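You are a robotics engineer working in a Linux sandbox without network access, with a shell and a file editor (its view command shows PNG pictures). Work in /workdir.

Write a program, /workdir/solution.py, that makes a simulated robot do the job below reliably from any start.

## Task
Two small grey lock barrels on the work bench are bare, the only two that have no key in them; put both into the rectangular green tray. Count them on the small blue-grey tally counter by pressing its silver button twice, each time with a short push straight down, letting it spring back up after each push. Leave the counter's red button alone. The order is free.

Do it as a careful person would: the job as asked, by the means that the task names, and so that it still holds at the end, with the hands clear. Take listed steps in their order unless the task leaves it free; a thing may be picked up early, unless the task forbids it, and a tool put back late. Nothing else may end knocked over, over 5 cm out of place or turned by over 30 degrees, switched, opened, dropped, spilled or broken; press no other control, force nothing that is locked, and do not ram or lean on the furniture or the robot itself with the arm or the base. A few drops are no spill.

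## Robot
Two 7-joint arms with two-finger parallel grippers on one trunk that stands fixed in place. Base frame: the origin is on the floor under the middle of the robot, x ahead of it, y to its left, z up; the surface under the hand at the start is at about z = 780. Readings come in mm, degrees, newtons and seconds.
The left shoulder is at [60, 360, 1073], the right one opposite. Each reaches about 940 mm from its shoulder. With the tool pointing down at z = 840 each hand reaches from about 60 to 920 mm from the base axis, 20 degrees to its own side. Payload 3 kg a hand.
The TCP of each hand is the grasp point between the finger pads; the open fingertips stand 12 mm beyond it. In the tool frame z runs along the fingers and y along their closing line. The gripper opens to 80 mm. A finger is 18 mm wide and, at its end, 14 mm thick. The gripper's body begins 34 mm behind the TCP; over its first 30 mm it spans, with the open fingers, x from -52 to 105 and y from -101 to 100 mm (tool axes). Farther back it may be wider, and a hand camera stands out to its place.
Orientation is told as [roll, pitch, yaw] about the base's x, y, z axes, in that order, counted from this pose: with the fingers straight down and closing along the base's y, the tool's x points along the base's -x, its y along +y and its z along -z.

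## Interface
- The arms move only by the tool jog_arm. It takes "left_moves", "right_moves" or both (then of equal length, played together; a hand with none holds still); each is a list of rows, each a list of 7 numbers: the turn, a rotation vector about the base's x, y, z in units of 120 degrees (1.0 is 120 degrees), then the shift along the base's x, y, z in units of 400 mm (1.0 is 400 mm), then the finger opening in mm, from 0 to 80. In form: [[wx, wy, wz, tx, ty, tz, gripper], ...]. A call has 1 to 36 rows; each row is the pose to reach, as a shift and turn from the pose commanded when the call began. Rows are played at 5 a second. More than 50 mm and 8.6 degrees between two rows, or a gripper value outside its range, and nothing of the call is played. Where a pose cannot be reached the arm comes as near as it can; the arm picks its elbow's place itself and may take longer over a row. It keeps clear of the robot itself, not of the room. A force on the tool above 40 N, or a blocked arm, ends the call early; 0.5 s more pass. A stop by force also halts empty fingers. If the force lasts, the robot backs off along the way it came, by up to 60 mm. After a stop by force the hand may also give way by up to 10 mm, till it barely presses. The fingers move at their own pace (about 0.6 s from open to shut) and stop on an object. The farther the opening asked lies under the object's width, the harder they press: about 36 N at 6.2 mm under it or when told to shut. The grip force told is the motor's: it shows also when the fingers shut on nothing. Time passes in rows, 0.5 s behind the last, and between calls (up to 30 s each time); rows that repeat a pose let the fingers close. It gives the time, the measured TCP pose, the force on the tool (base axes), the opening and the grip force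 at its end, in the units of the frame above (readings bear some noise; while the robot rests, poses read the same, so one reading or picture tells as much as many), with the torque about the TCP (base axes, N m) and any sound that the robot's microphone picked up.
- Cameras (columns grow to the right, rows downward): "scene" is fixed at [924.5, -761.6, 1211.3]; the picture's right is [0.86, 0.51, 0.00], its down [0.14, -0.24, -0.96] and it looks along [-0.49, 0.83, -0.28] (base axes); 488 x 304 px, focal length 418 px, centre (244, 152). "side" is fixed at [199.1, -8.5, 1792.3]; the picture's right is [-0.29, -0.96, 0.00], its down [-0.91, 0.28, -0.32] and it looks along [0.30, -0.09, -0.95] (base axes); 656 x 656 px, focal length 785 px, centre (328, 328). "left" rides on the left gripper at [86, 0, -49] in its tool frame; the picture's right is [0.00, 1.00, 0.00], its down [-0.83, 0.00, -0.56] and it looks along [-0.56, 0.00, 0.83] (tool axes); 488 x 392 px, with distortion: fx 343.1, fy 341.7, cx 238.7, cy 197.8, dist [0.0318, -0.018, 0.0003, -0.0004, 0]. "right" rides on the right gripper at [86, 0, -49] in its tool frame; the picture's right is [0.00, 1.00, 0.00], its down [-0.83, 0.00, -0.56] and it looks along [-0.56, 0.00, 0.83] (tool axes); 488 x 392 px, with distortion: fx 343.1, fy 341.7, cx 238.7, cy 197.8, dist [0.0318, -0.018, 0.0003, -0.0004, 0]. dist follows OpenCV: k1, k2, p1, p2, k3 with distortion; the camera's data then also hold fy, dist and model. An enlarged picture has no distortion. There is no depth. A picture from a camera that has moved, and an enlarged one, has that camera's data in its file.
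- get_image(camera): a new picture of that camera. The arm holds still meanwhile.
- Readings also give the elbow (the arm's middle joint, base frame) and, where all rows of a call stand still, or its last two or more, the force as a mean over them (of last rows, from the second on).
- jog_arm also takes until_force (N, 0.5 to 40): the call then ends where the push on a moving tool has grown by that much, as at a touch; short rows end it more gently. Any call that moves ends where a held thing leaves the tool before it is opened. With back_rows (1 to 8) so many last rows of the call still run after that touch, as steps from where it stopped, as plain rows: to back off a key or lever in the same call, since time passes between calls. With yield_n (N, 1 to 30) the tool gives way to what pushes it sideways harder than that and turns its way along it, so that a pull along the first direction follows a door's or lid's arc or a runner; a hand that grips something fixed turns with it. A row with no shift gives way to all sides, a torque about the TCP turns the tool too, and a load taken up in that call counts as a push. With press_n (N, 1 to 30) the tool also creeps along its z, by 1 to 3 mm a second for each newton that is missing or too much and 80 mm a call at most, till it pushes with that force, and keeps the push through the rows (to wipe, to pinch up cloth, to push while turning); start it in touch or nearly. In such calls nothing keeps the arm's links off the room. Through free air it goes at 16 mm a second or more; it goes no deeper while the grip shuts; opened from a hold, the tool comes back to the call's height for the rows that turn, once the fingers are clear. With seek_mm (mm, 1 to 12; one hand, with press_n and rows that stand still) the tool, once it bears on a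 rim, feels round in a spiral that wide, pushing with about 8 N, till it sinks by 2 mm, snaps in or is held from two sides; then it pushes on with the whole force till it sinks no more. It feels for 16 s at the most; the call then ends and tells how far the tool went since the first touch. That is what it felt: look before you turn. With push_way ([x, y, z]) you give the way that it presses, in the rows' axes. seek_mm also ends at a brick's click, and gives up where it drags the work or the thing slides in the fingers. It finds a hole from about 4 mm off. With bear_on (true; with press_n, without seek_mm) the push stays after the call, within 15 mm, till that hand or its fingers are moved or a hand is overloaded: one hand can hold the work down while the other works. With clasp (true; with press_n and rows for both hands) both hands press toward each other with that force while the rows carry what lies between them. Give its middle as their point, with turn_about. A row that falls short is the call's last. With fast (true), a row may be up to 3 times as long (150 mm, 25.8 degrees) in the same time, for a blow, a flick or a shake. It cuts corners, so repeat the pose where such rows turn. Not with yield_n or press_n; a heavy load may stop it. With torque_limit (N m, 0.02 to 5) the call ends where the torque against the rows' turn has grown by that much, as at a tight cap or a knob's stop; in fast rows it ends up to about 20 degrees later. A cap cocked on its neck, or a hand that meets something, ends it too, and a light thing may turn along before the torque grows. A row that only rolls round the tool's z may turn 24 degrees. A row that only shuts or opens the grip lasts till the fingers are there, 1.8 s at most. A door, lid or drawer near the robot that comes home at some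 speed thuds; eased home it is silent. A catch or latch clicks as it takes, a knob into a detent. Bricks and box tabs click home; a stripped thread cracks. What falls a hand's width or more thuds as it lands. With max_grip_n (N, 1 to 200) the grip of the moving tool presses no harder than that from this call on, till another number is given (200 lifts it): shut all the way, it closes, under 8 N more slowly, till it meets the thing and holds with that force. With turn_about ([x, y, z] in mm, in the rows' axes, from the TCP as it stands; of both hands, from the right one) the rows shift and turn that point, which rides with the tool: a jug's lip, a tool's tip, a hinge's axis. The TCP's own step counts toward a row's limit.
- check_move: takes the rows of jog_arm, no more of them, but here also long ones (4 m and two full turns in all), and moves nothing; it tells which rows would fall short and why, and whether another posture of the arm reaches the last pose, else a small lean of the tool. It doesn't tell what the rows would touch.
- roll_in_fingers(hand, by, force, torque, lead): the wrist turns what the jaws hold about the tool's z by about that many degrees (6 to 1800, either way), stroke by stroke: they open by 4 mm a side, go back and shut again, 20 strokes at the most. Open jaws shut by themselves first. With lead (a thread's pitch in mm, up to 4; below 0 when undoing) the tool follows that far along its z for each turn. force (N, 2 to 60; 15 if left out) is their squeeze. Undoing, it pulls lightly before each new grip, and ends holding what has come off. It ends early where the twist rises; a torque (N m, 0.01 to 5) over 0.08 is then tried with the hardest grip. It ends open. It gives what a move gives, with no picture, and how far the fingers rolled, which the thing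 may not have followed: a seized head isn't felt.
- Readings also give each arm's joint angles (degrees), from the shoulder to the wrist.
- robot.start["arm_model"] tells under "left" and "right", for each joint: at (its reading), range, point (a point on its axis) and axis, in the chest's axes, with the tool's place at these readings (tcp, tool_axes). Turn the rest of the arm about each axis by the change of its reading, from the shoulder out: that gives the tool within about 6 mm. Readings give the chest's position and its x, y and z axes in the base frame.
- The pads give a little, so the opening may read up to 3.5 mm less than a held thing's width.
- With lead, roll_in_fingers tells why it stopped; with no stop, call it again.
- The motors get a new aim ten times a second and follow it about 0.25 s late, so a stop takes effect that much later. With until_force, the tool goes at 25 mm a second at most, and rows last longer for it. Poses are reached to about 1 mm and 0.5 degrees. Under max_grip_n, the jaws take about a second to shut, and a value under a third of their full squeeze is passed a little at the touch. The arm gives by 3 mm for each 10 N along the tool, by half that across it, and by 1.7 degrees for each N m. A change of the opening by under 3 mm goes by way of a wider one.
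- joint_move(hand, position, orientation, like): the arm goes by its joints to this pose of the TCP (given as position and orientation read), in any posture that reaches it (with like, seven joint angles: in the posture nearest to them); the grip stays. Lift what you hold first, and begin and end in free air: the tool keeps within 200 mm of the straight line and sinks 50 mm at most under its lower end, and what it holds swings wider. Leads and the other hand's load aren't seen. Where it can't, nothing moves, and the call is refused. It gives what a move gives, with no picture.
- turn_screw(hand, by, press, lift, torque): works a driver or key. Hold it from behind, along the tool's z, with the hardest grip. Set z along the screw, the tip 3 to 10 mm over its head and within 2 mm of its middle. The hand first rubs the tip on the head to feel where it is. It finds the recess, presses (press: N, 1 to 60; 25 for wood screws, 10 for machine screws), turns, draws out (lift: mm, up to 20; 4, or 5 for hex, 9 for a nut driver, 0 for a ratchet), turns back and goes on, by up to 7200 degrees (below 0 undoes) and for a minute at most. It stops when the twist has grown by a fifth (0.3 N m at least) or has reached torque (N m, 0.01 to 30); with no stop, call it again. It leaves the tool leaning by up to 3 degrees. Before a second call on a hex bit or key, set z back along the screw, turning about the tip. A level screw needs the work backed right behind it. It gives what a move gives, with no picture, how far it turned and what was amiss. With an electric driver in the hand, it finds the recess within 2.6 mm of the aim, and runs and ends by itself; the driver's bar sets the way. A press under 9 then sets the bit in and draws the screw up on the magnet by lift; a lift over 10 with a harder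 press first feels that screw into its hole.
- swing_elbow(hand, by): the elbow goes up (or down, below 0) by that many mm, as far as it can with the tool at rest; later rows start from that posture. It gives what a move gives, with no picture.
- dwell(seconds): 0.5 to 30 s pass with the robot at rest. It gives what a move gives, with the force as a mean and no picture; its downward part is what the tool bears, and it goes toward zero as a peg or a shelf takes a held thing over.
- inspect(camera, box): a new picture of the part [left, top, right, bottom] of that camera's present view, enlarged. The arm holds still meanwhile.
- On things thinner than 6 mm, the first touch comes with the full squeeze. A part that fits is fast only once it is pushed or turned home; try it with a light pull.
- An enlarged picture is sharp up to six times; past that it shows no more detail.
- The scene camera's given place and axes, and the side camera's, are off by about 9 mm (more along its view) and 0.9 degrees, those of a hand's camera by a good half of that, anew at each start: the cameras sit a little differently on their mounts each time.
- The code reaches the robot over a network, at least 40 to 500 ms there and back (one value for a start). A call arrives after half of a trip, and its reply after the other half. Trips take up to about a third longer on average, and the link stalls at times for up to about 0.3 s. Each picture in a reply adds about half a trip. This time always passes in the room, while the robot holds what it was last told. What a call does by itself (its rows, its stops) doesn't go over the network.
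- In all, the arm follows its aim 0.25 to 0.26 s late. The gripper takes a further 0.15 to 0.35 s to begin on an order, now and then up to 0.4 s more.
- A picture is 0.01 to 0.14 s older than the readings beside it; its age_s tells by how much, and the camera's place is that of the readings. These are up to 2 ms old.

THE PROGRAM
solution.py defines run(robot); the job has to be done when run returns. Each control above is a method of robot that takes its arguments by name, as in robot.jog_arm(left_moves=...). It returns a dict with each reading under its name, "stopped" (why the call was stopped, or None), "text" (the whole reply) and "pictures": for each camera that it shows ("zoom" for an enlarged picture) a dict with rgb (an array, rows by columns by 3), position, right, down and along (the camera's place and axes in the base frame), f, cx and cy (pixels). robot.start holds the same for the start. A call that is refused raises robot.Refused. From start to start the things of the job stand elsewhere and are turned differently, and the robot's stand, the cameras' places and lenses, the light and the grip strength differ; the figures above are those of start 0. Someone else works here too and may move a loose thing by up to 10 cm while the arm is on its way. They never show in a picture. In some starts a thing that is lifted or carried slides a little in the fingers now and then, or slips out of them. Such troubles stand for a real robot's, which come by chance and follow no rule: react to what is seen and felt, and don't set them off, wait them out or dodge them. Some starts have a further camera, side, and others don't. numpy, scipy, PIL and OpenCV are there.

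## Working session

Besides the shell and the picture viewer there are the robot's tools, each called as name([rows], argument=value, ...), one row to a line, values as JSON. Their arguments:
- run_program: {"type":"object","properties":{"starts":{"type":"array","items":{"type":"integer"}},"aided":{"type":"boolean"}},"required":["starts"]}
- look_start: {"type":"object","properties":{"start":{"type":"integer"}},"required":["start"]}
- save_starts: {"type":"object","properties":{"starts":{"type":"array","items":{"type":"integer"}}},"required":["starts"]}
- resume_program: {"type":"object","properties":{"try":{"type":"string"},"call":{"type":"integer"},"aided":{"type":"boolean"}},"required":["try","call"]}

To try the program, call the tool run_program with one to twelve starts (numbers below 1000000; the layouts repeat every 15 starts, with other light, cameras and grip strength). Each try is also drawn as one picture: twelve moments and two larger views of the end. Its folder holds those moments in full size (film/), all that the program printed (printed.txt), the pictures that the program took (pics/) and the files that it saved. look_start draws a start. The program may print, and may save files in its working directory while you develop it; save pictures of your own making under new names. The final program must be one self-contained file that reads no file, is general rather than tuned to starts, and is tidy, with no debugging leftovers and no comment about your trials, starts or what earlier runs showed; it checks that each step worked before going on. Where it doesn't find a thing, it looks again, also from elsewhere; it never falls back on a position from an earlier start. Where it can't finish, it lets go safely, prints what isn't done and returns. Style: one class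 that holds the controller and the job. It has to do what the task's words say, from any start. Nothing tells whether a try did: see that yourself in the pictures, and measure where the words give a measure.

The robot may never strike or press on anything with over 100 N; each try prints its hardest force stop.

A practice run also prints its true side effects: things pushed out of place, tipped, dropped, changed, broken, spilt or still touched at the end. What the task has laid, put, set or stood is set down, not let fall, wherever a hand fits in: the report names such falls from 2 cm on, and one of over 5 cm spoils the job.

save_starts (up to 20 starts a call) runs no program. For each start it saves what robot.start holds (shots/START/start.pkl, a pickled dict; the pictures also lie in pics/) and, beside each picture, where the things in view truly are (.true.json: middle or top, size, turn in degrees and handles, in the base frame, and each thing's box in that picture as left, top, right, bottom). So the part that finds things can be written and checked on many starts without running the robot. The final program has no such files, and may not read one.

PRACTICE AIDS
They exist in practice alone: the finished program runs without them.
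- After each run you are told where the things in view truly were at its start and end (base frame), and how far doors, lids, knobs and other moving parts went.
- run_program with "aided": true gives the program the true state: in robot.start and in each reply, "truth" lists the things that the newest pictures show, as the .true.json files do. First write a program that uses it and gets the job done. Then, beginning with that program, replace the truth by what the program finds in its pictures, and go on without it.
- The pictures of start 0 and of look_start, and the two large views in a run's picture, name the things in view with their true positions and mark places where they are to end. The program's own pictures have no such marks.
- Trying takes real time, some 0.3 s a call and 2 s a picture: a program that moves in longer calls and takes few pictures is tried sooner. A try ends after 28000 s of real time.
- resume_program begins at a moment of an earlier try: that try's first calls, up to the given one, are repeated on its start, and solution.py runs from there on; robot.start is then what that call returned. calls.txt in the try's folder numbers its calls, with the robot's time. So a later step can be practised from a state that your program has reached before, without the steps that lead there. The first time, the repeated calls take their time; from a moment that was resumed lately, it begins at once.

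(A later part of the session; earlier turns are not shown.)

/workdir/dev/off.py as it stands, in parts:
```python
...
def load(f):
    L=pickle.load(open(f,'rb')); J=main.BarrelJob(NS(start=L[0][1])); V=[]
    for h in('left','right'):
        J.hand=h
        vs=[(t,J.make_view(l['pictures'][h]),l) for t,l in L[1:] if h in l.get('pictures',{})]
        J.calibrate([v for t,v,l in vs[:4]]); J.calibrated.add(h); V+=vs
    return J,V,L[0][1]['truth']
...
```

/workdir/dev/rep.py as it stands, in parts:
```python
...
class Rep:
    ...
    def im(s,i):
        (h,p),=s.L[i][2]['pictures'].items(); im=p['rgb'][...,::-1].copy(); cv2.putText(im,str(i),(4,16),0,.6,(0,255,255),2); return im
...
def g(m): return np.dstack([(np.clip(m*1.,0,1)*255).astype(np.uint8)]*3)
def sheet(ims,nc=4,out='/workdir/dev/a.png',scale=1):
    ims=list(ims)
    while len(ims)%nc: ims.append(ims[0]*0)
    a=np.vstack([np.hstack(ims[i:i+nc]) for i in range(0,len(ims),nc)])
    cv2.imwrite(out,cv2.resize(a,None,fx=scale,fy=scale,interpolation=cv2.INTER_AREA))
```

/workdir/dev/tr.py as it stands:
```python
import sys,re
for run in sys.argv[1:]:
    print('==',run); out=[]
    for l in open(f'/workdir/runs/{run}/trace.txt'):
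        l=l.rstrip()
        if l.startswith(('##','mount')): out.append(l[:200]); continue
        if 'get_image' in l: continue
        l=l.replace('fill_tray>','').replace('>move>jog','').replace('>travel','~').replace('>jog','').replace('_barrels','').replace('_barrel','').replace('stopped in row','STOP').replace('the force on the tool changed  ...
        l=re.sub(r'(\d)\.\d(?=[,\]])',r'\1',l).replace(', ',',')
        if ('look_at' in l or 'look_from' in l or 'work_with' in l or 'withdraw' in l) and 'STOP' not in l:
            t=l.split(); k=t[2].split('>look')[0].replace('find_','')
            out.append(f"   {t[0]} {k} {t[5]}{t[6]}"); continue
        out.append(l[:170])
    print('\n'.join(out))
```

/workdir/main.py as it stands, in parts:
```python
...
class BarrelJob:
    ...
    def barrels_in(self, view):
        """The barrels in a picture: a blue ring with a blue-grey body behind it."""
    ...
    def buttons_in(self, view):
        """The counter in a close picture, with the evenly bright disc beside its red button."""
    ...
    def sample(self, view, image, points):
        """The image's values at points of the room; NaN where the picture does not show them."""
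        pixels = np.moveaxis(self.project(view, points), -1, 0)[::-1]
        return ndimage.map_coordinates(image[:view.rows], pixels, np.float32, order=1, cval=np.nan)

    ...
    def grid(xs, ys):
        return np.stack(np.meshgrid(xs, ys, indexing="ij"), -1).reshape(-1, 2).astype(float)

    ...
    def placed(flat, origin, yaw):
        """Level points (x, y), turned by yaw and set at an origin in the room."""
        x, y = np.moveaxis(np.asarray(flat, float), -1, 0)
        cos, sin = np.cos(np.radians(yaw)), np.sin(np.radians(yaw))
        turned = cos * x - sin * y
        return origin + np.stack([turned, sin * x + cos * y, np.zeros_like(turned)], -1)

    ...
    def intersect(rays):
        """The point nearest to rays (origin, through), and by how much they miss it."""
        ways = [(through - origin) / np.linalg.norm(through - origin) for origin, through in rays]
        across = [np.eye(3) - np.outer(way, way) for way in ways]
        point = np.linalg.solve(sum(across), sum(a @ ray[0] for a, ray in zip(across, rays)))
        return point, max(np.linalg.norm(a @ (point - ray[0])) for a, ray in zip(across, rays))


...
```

```bash
cd /workdir && cat > dev/dc.py <<'EOF'
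import sys; sys.path.insert(0,'/workdir/dev')
from rep import *
R=Rep('011_start10'); ids=[i for i in R.pics if R.L[i][0].endswith('count_barrels>look')]
print(ids)
sheet([cv2.resize(R.im(i)[60:300,120:360],None,fx=1.5,fy=1.5,interpolation=cv2.INTER_CUBIC) for i in ids[:8]],4)
R=Rep('011_start6'); 
sheet([R.im(i) for i in R.pics if 28<=i<=68][:12],4,out='/workdir/dev/b.png',scale=.8)
EOF
python dev/dc.py; python dev/tr.py 011_start6 | sed -n '16,62p' | cut -c1-150; python dev/tr.py 011_start6 | tail -14 | cut -c1-170
```

```text
[76, 80, 86, 90, 96, 100, 106, 110, 116, 120, 126, 130, 136, 140]
22 t46.8 pick>feel_down l n17 [530,-7,792] [-0,-4,-90] F[-0,0,0] w29.7 q7=-51.9 STOP 17 (left hand): uf was asked; the commanded pose now lies on the 
23 t48.2 pick l n3 [529,-6,794] [-0,-4,-90] F[0,-0,-0] w29.7 q7=-52.0
24 t50.0 pick>grip l n3 [529,-6,793] [-0,-4,-90] F[-0,0,0] w12.5 q7=-52.0
25 t52.1 place>carry>carry l n5 [529,-6,841] [-0,-4,-90] F[0,-0,-2] w12.5 q7=-52.3
26 t54.6 place>carry>carry l n8 [543,96,842] [0,-2,-96] F[0,-0,0] w12.5 q7=-66.1
27 t57.9 place>carry>carry l n12 [438,-40,841] [0,-0,-102] F[0,-0,-0] w12.5 q7=-48.8
   29 place>tray>search [438,-40,907][0,-0,-102]
   30 place>tray>search [416,-52,990][0,10,-17]
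   32 place>tray [435,-94,1027][0,5,-27]
## Trying again: the tray did not look as it should from close by
34 t71.5 place>carry l n11 [460,-216,1027] [0,2,-65] F[0,-0,-0] w12.2 q7=-5.4
35 t73.4 place>carry>grip l n3 [460,-216,1027] [0,2,-65] F[-0,-0,0] w28.5 q7=-5.9  thud
36 t75.3 place>carry>grip l n3 [460,-216,1027] [0,2,-65] F[-0,0,-0] w0.0 q7=-5.9
## TEST dropped at [ 461. -217. 1027.    0.    2.  -65.]
## Trying again: the barrel has slipped out of the fingers
   37 check_tray>tray>search [463,-109,989][0,9,-27]
   39 loose>loose>examine [413,-202,1023][0,0,-16]
   41 loose>loose>examine [457,-227,1031][0,0,-79]
43 t90.5 pick~ l n17 [464,-276,907] [-0,32,-139] F[0,0,0] w48.4 q7=-61.4
44 t92.2 pick~ l n4 [465,-275,866] [-0,32,-139] F[-0,-0,0] w48.4 q7=-59.8
## Trying again: the barrel no longer lies as it did
   46 check_tray>tray>search [465,-275,906][-0,32,-139]
   47 check_tray>tray>search [463,-109,990][0,10,-27]
   49 loose>loose>examine [420,-258,1031][0,0,-20]
   51 loose>loose>examine [457,-227,1031][0,-0,-79]
53 t111.9 pick~ l n12 [465,-274,907] [0,-0,-34] F[0,0,0] w30.3 q7=26.7
54 t113.6 pick~ l n4 [465,-274,866] [0,-0,-34] F[-0,-0,-0] w30.3 q7=26.9
56 t115.8 pick l n4 [465,-274,838] [0,-0,-34] F[0,0,0] w30.3 q7=27.0
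57 t117.3 pick>feel_down l n17 [465,-274,832] [0,-0,-34] F[-0,0,-0] w30.4 q7=27.1 STOP 3 (left hand): uf was asked; the commanded pose now lies on the
## Trying again: the hand met something 38 mm above the barrel's place
   58 check_tray>tray>search [465,-275,907][0,-0,-34]
   59 check_tray>tray>search [463,-109,990][0,10,-26]
   61 loose>loose>examine [421,-259,1030][-0,0,-19]
   63 loose>loose>examine [457,-226,1030][-0,0,-79]
65 t134.2 pick~ l n17 [464,-275,907] [-0,32,-138] F[-0,-0,-0] w48.2 q7=-60.7
66 t135.9 pick~ l n4 [465,-276,866] [0,32,-138] F[0,-0,-0] w48.2 q7=-59.2
## Trying again: the barrel no longer lies as it did
   68 check_tray>tray>search [465,-275,907][0,32,-138]
   69 check_tray>tray>search [463,-110,989][0,10,-26]
   71 loose>loose>examine [420,-258,1031][-0,0,-19]
   73 loose>loose>examine [457,-226,1031][0,0,-79]
75 t156.3 pick~ l n16 [465,-275,906] [0,32,-137] F[0,-0,1] w48.2 q7=-60.0
76 t158.0 pick~ l n4 [464,-275,867] [0,32,-137] F[0,-0,0] w48.2 q7=-58.4
## Trying again: the barrel no longer lies as it did
   78 check_tray>tray>search [465,-276,907][0,32,-137]
   79 check_tray>tray>search [464,-109,990][0,10,-26]
   81 loose>loose>examine [421,-257,1031][-0,0,-20]
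   256 loose>loose>examine [419,-258,1030][-0,0,-20]
   258 loose>loose>examine [444,-231,1031][-0,0,-64]
260 t587.5 pick~>move r n25 [454,-253,969] [-0,-9,40] F[-1,-0,-0] w30.2 q7=1.1
261 t593.4 pick~>move r n25 [465,-275,906] [-0,-19,145] F[-0,-0,1] w30.2 q7=-102.0
262 t595.0 pick~ r n4 [465,-275,870] [-0,-19,145] F[-0,0,0] w30.2 q7=-101.5 STOP 4 (right hand): the arm was blocked; the commanded pose is now the measured one
## Trying again: the right hand did not get there (stopped in row 4 (right hand): the arm was blocked; the commanded pose is now the measured one)
## Could not fill tray: the barrels are not all in the tray
   263 withdraw~ [465,-275,905][-0,-19,144]
   264 withdraw~ [450,-100,1000][0,-0,0]
   265 withdraw~ [449,-100,1111][0,-0,0]
## Not done: 0 of 2 barrels in the tray, 2 of 2 counted.
mount {'left': array([-3.64977121, -0.91004548,  3.30882197,  0.43491741, -0.82363702,
       -0.03969357]),'right': array([-1.37770706, 3.68804514,-3.00796036,-0.29915822,-0.26773124,
       -0.26293481])} bench 781.7175877714789
```

View /workdir/dev/a.png

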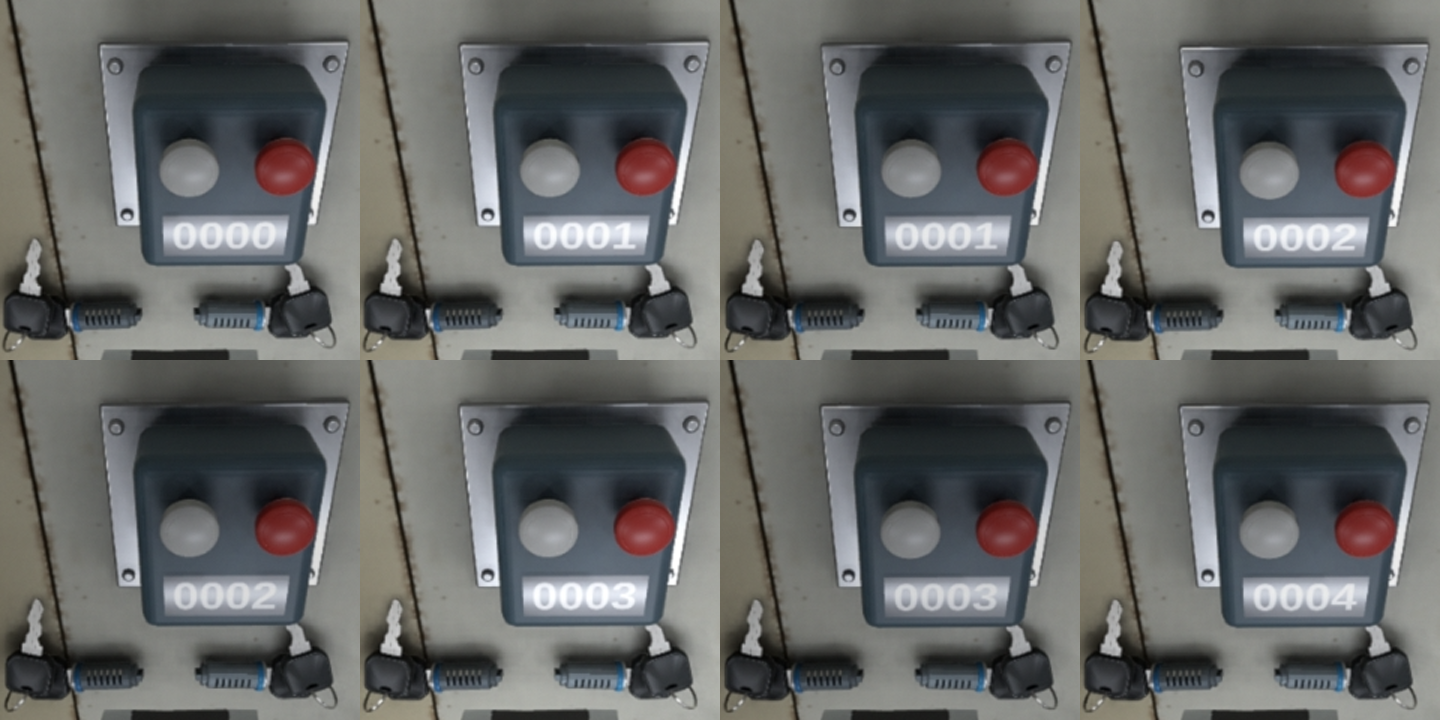

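View /workdir/dev/b.png

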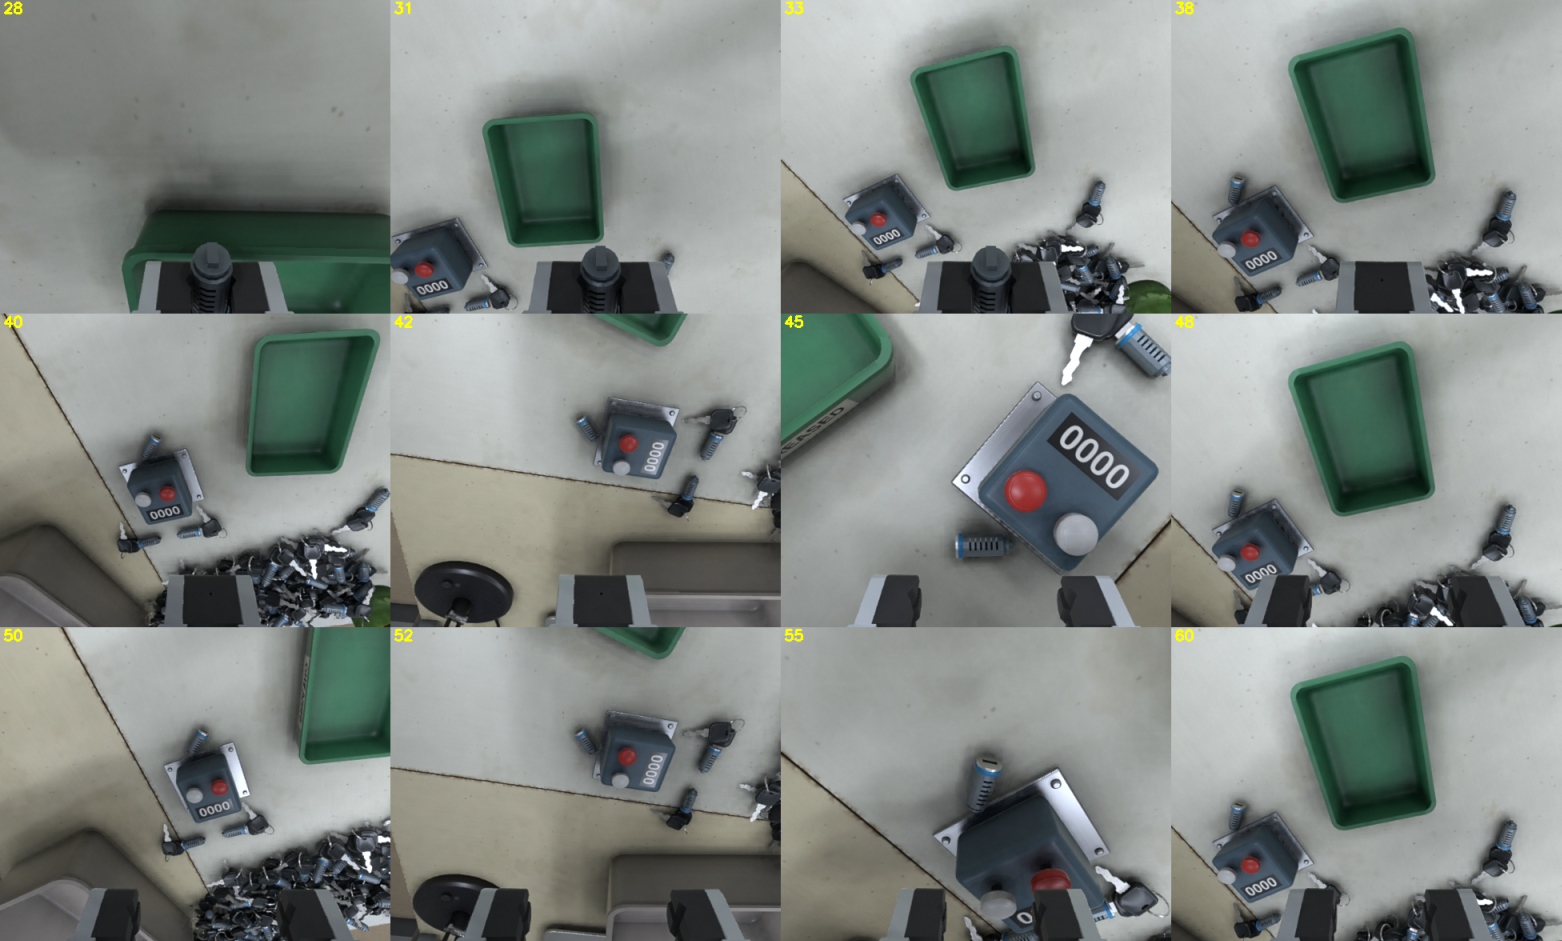

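```bash
cd /workdir && cat > dev/dc.py <<'EOF'
import sys; sys.path.insert(0,'/workdir/dev')
from rep import *
import os
from scipy import ndimage
from multiprocessing import Pool
def one(r):
    R=Rep(r); J=R.J
    ids=[i for i in R.pics if R.L[i][0].endswith('count_barrels>look')]
    loc=[i for i in R.pics if 'locate_button' in R.L[i][0]]
    if len(ids)<2: return []
    J.hand=list(R.L[ids[0]][2]['pictures'])[0]
    a,b=(J.buttons_in(R.v(i)) for i in loc[:2])
    if a is None or b is None: return []
    s,_=J.intersect([(x.eye,x.silver) for x in (a,b)]); rd,_=J.intersect([(x.eye,x.red) for x in (a,b)])
    line=rd-s
    flat=J.grid(np.arange(-32,32,0.4),np.arange(-44,44,0.4))
    pts=J.placed(flat,(rd+s)/2-[0,0,6],np.degrees(np.arctan2(line[1],line[0])))
    P=[np.nan_to_num(J.sample(R.v(i),R.v(i).bright,pts)).reshape(160,-1) for i in ids]
    out=[]
    for k in range(len(ids)-1):
        ch=any('click' in str(R.L[j][2].get('heard')) for j in range(ids[k],ids[k+1]))
        out.append((r,ids[k],ch,P[k],P[k+1]))
    return out
if __name__=='__main__':
    runs=[os.path.basename(d) for p in ('007','008','009','010','011') for d in sorted(glob.glob(f'/workdir/runs/{p}*'))]
    with Pool(2) as p: D=sum(p.map(one,runs),[])
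    pickle.dump(D,open('/workdir/dev/disp.pkl','wb')); print(len(D),sum(not d[2] for d in D))
    sheet([g(np.vstack([d[3],d[4]])*.8) for d in D[::6]][:14],7)
EOF
python dev/dc.py
cat > dev/t1.py <<'EOF'
import sys; sys.path.insert(0,'/workdir/dev')
from rep import *
R=Rep('011_start6'); J=R.J; ims=[]
for i in (40,42,45,50,52,55,67):
    v=R.v(i); print(i,[(b.centre,round(b.yaw),round(b.score,2),b.keyless) for b in J.barrels_in(v)])
v=R.v(45); sheet([R.im(45),g(v.steel),g(v.ring),g(v.dark),g(v.bare),g(R.v(42).bare)],3,out='/workdir/dev/b.png',scale=.8)
EOF
python dev/t1.py
```

```text
81 9
40 [(array([ 466.2, -275.5,  788.7]), 309, np.float32(0.71), np.True_), (array([639.7, -28.4, 788.7]), 334, np.float32(0.68), np.False_)]
42 [(array([ 610.9, -273.2,  788.7]), 265, np.float32(0.88), np.False_), (array([ 466. , -275.3,  788.7]), 312, np.float32(0.85), np.True_), (array([ 610.8, -364.5,  788.7]), 250, np.float32(0.75), np.False_)]
45 [(array([ 559.8, -307.6,  788.7]), 85, np.float32(0.63), np.False_), (array([ 559.1, -292.2,  788.7]), 263, np.float32(0.6), np.False_)]
50 [(array([ 612.6, -271.4,  788.7]), 266, np.float32(0.86), np.False_), (array([ 466.1, -275.5,  788.7]), 310, np.float32(0.74), np.True_)]
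52 [(array([ 610.9, -273.2,  788.7]), 267, np.float32(0.89), np.False_), (array([ 465.9, -275.2,  788.7]), 311, np.float32(0.84), np.True_), (array([ 610.7, -364.9,  788.7]), 250, np.float32(0.74), np.False_)]
55 [(array([ 467.9, -276.3,  788.7]), 313, np.float32(0.72), np.True_)]
67 [(array([ 558.9, -308.8,  788.7]), 261, np.float32(0.62), np.False_), (array([ 560. , -269.7,  788.7]), 96, np.float32(0.56), np.False_), (array([ 559.4, -280.5,  788.7]), 262, np.float32(0.56), np.False_)]
```

View /workdir/dev/a.png

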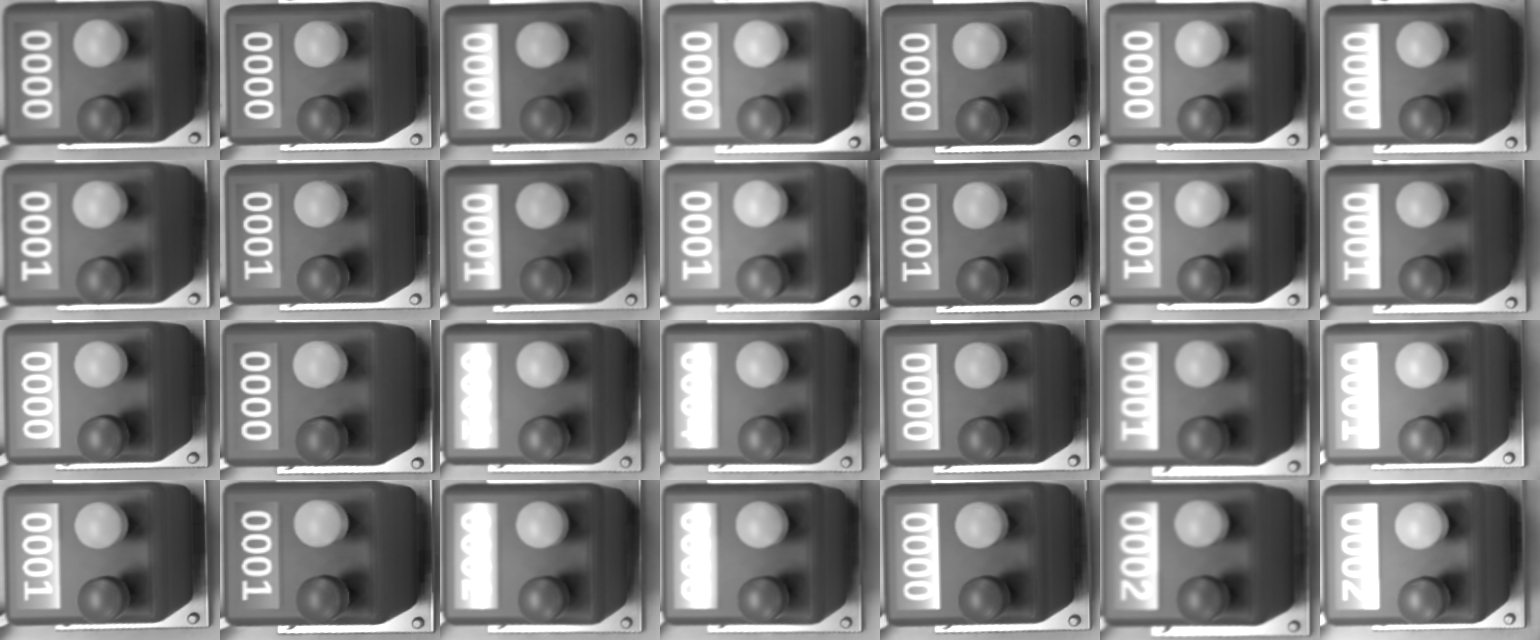

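View /workdir/dev/b.png

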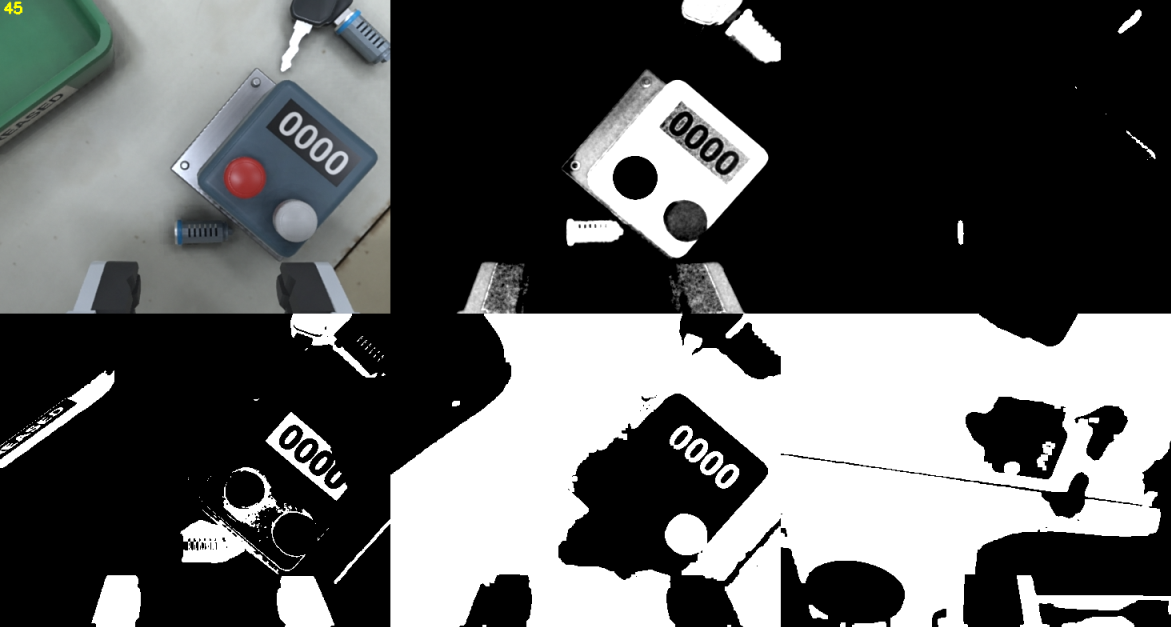

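```bash
cd /workdir && cat > dev/dc2.py <<'EOF'
import pickle,numpy as np,cv2,itertools
from scipy import ndimage
D=pickle.load(open('/workdir/dev/disp.pkl','rb'))
def score(a,b):
    sl=(slice(20,140),slice(10,65))   # x -24..24, y -40..-18
    old,new=(p[sl].astype(np.float32) for p in (a,b))
    old,new=(ndimage.gaussian_filter(p,1.2)-ndimage.gaussian_filter(p,4) for p in (old,new))
    core=(slice(6,-6),)*2
    best=min((abs(old-ndimage.shift(new,s,order=1,mode='nearest'))[core] for s in itertools.product(np.arange(-3,3.1,.5),repeat=2)),key=np.mean)
    m=ndimage.uniform_filter(best,15)
    return m.max(), m.max()/abs(old[core]).mean(), m.max()/np.median(m)
S=np.array([(d[2],*score(d[3],d[4])) for d in D])
np.set_printoptions(precision=3,suppress=True,linewidth=200)
for k in (1,2,3):
    print('same',np.sort(S[S[:,0]==0,k])); print('chg ',np.sort(S[S[:,0]==1,k])[[0,1,2,3,4,5,8,12,20,36,-1]])
EOF
python dev/dc2.py
```

```text
same [0.014 0.019 0.019 0.019 0.022 0.023 0.026 0.028 0.097]
chg  [0.027 0.051 0.052 0.054 0.075 0.082 0.092 0.096 0.109 0.145 0.27 ]
same [0.233 0.309 0.351 0.407 0.417 0.463 0.479 0.572 1.454]
chg  [0.593 1.139 1.159 1.171 1.387 1.4   1.415 1.447 1.617 1.867 2.957]
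same [1.819 2.158 2.242 2.35  2.392 2.455 3.302 4.557 8.32 ]
chg  [ 3.796  5.076  5.146  5.578  6.356  8.077  8.824  9.729 10.9   14.151 36.833]
```

```bash
cd /workdir && cat >> dev/dc2.py <<'EOF'
for d,s in zip(D,S):
    if not d[2] or s[2]<1.2: print(d[0],d[1],d[2],s[1:])
import sys; sys.path.insert(0,'/workdir/dev')
from rep import sheet,g
sheet([cv2.resize(g(np.hstack([d[3][20:140,10:65],d[4][20:140,10:65]])*.6),None,fx=2,fy=2) for d,s in zip(D,S) if (not d[2] and s[2]>.5) or (d[2] and s[2]<1.2)],6)
EOF
python dev/dc2.py | tail -n +7
```

```text
008_start3 80 False [0.097 1.454 8.32 ]
009_start10 80 True [ 0.051  1.139 12.214]
011_start10 80 False [0.019 0.417 3.302]
011_start10 86 True [0.052 1.159 6.356]
011_start10 90 False [0.022 0.463 2.242]
011_start10 96 True [ 0.054  1.171 12.421]
011_start10 100 False [0.026 0.572 2.158]
011_start10 110 False [0.019 0.407 2.392]
011_start10 120 False [0.023 0.479 2.455]
011_start10 126 True [0.027 0.593 5.146]
011_start10 130 False [0.014 0.309 4.557]
011_start11 82 False [0.019 0.233 1.819]
011_start11 86 False [0.028 0.351 2.35 ]
```

View /workdir/dev/a.png

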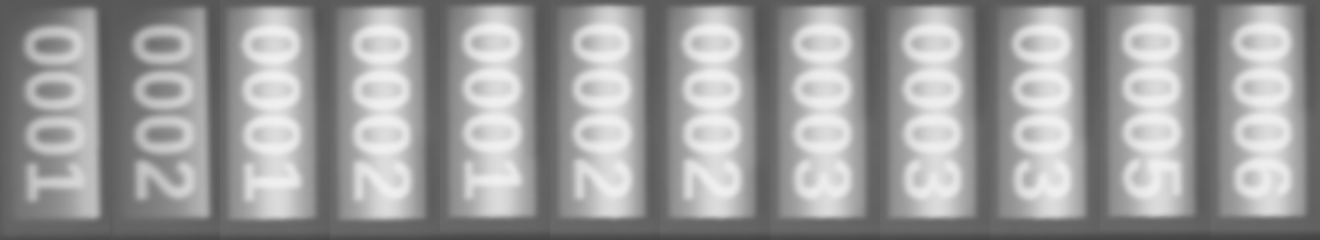

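```bash
cd /workdir && python - <<'EOF'
import pickle,glob
L=pickle.load(open('runs/008_start3/log.pkl','rb'))
for i in range(76,len(L)):
    t,k,l=L[i]
    if 'push' in t: print(i,t,l['text'][:700].replace('\n',' | '),'\n')
    else: print(i,t,l.get('heard'),l.get('time_s'))
n=m=0
for d in sorted(glob.glob('runs/*/log.pkl')):
    L=pickle.load(open(d,'rb'))
    p=[str(l.get('heard')) for t,k,l in L if 'push' in t]
    o=[(t[-25:],l.get('heard')) for t,k,l in L if 'push' not in t and l.get('heard')]
    n+=len(p); m+=sum('click' not in x for x in p)
    if any(x!='click' for x in p) or o: print(d,p,o)
print(n,m)
EOF
cat runs/008_start3/printed.txt
```

```text
76 count_barrels>look None None
77 count_barrels>move>jog None 163.5
78 count_barrels>push>jog time_s: 165.9 | left_position: [397.5, 399.7, 1349.3] | left_orientation: [-0.4, 0.2, 0.2] | left_contact_force: [0.0, -0.1, 0.0] | left_ft_torque: [0.03, 0.04, 0.01] | left_gripper_width: 79.4 | left_gripper_force: 0.1 | left_joint angles: [21.1, -34.7, -16.6, 108.2, -9.3, 105.3, 5.1] | left_elbow: [-35.3, 422.7, 1379.0] | right_position: [504.0, -293.8, 854.8] | right_orientation: [-0.1, -0.1, -0.1] | right_contact_force: [0.4, 0.4, 0.2] | right_ft_torque: [0.0, -0.02, 0.02] | right_gripper_width: 0.0 | right_gripper_force: 20.8 | right_joint angles: [-1.5, 7.8, 9.5, 147.3, -3.4, 24.9, 11.1] | right_elbow: [185.1, -348.8, 1374.2] | right joints allow a turn about the tool's z of: [110.0, -260.0] | chest position: [-0.1, 0.1, 

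79 count_barrels>move>jog None 167.8
80 count_barrels>look None None
81 count_barrels>move>jog None 170.5
82 count_barrels>push>jog time_s: 172.9 | left_position: [397.4, 399.7, 1349.3] | left_orientation: [-0.4, 0.2, 0.2] | left_contact_force: [0.0, 0.1, 0.4] | left_ft_torque: [-0.02, -0.02, 0.02] | left_gripper_width: 79.4 | left_gripper_force: 0.0 | left_joint angles: [21.1, -34.7, -16.6, 108.2, -9.3, 105.3, 5.1] | left_elbow: [-35.3, 422.7, 1379.0] | right_position: [502.3, -292.6, 855.8] | right_orientation: [-0.1, -0.1, -0.1] | right_contact_force: [0.1, 0.3, -0.2] | right_ft_torque: [-0.05, 0.0, -0.01] | right_gripper_width: 0.0 | right_gripper_force: 21.4 | right_joint angles: [-1.3, 7.5, 9.5, 147.6, -3.3, 25.0, 11.2] | right_elbow: [181.8, -352.9, 1374.4] | right joints allow a turn about the tool's z of: [110.0, -260.0] | chest position: [-0.1, 0 

83 count_barrels>move>jog None 174.7
84 count_barrels>look None None
85 check_tray>find_tray>search>look_at>look_from>travel>move>jog None 178.4
86 fill_tray>check_tray>find_tray>search>look_at>look_from>look None None
87 withdraw>travel>move>jog None 181.1
88 withdraw>travel>move>jog None 183.1
88 Done: 2 of 2 barrels in the tray, 2 of 2 counted.Traceback (most recent call last):
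  File "<stdin>", line 10, in <module>
ValueError: not enough values to unpack (expected 3, got 2)
```

```bash
cd /workdir && python - <<'EOF'
import pickle,glob
n=m=0
for d in sorted(glob.glob('runs/*/log.pkl')):
    L=pickle.load(open(d,'rb'))
    if len(L[0])!=3: continue
    p=[str(l.get('heard')) for t,k,l in L if 'push' in t]
    o=[(t[-25:],l.get('heard')) for t,k,l in L if 'push' not in t and l.get('heard')]
    n+=len(p); m+=sum('click' not in x for x in p)
    if any(x!='click' for x in p) or o: print(d,p,o)
print(n,m)
L=pickle.load(open('runs/008_start3/log.pkl','rb'))
for i in (78,82): print(i,L[i][2]['text'][700:1200].replace('\n',' | '), L[i][2].get('heard'))
EOF
```

```text
runs/008_start3/log.pkl ['click', 'None'] []
runs/011_start11/log.pkl ['None', 'click', 'click'] []
runs/011_start6/log.pkl ['click', 'click'] [('ace_barrel>carry>grip>jog', 'thud')]
74 2
78  1072.9] | chest axes: [[1.0, 0.0, 0.0], [0.0, 1.0, 0.0], [0.0, 0.0, 1.0]] | heard: click click
82 .1, 1072.9] | chest axes: [[1.0, 0.0, 0.0001], [0.0, 1.0, 0.0], [-0.0001, 0.0, 1.0]] None
```

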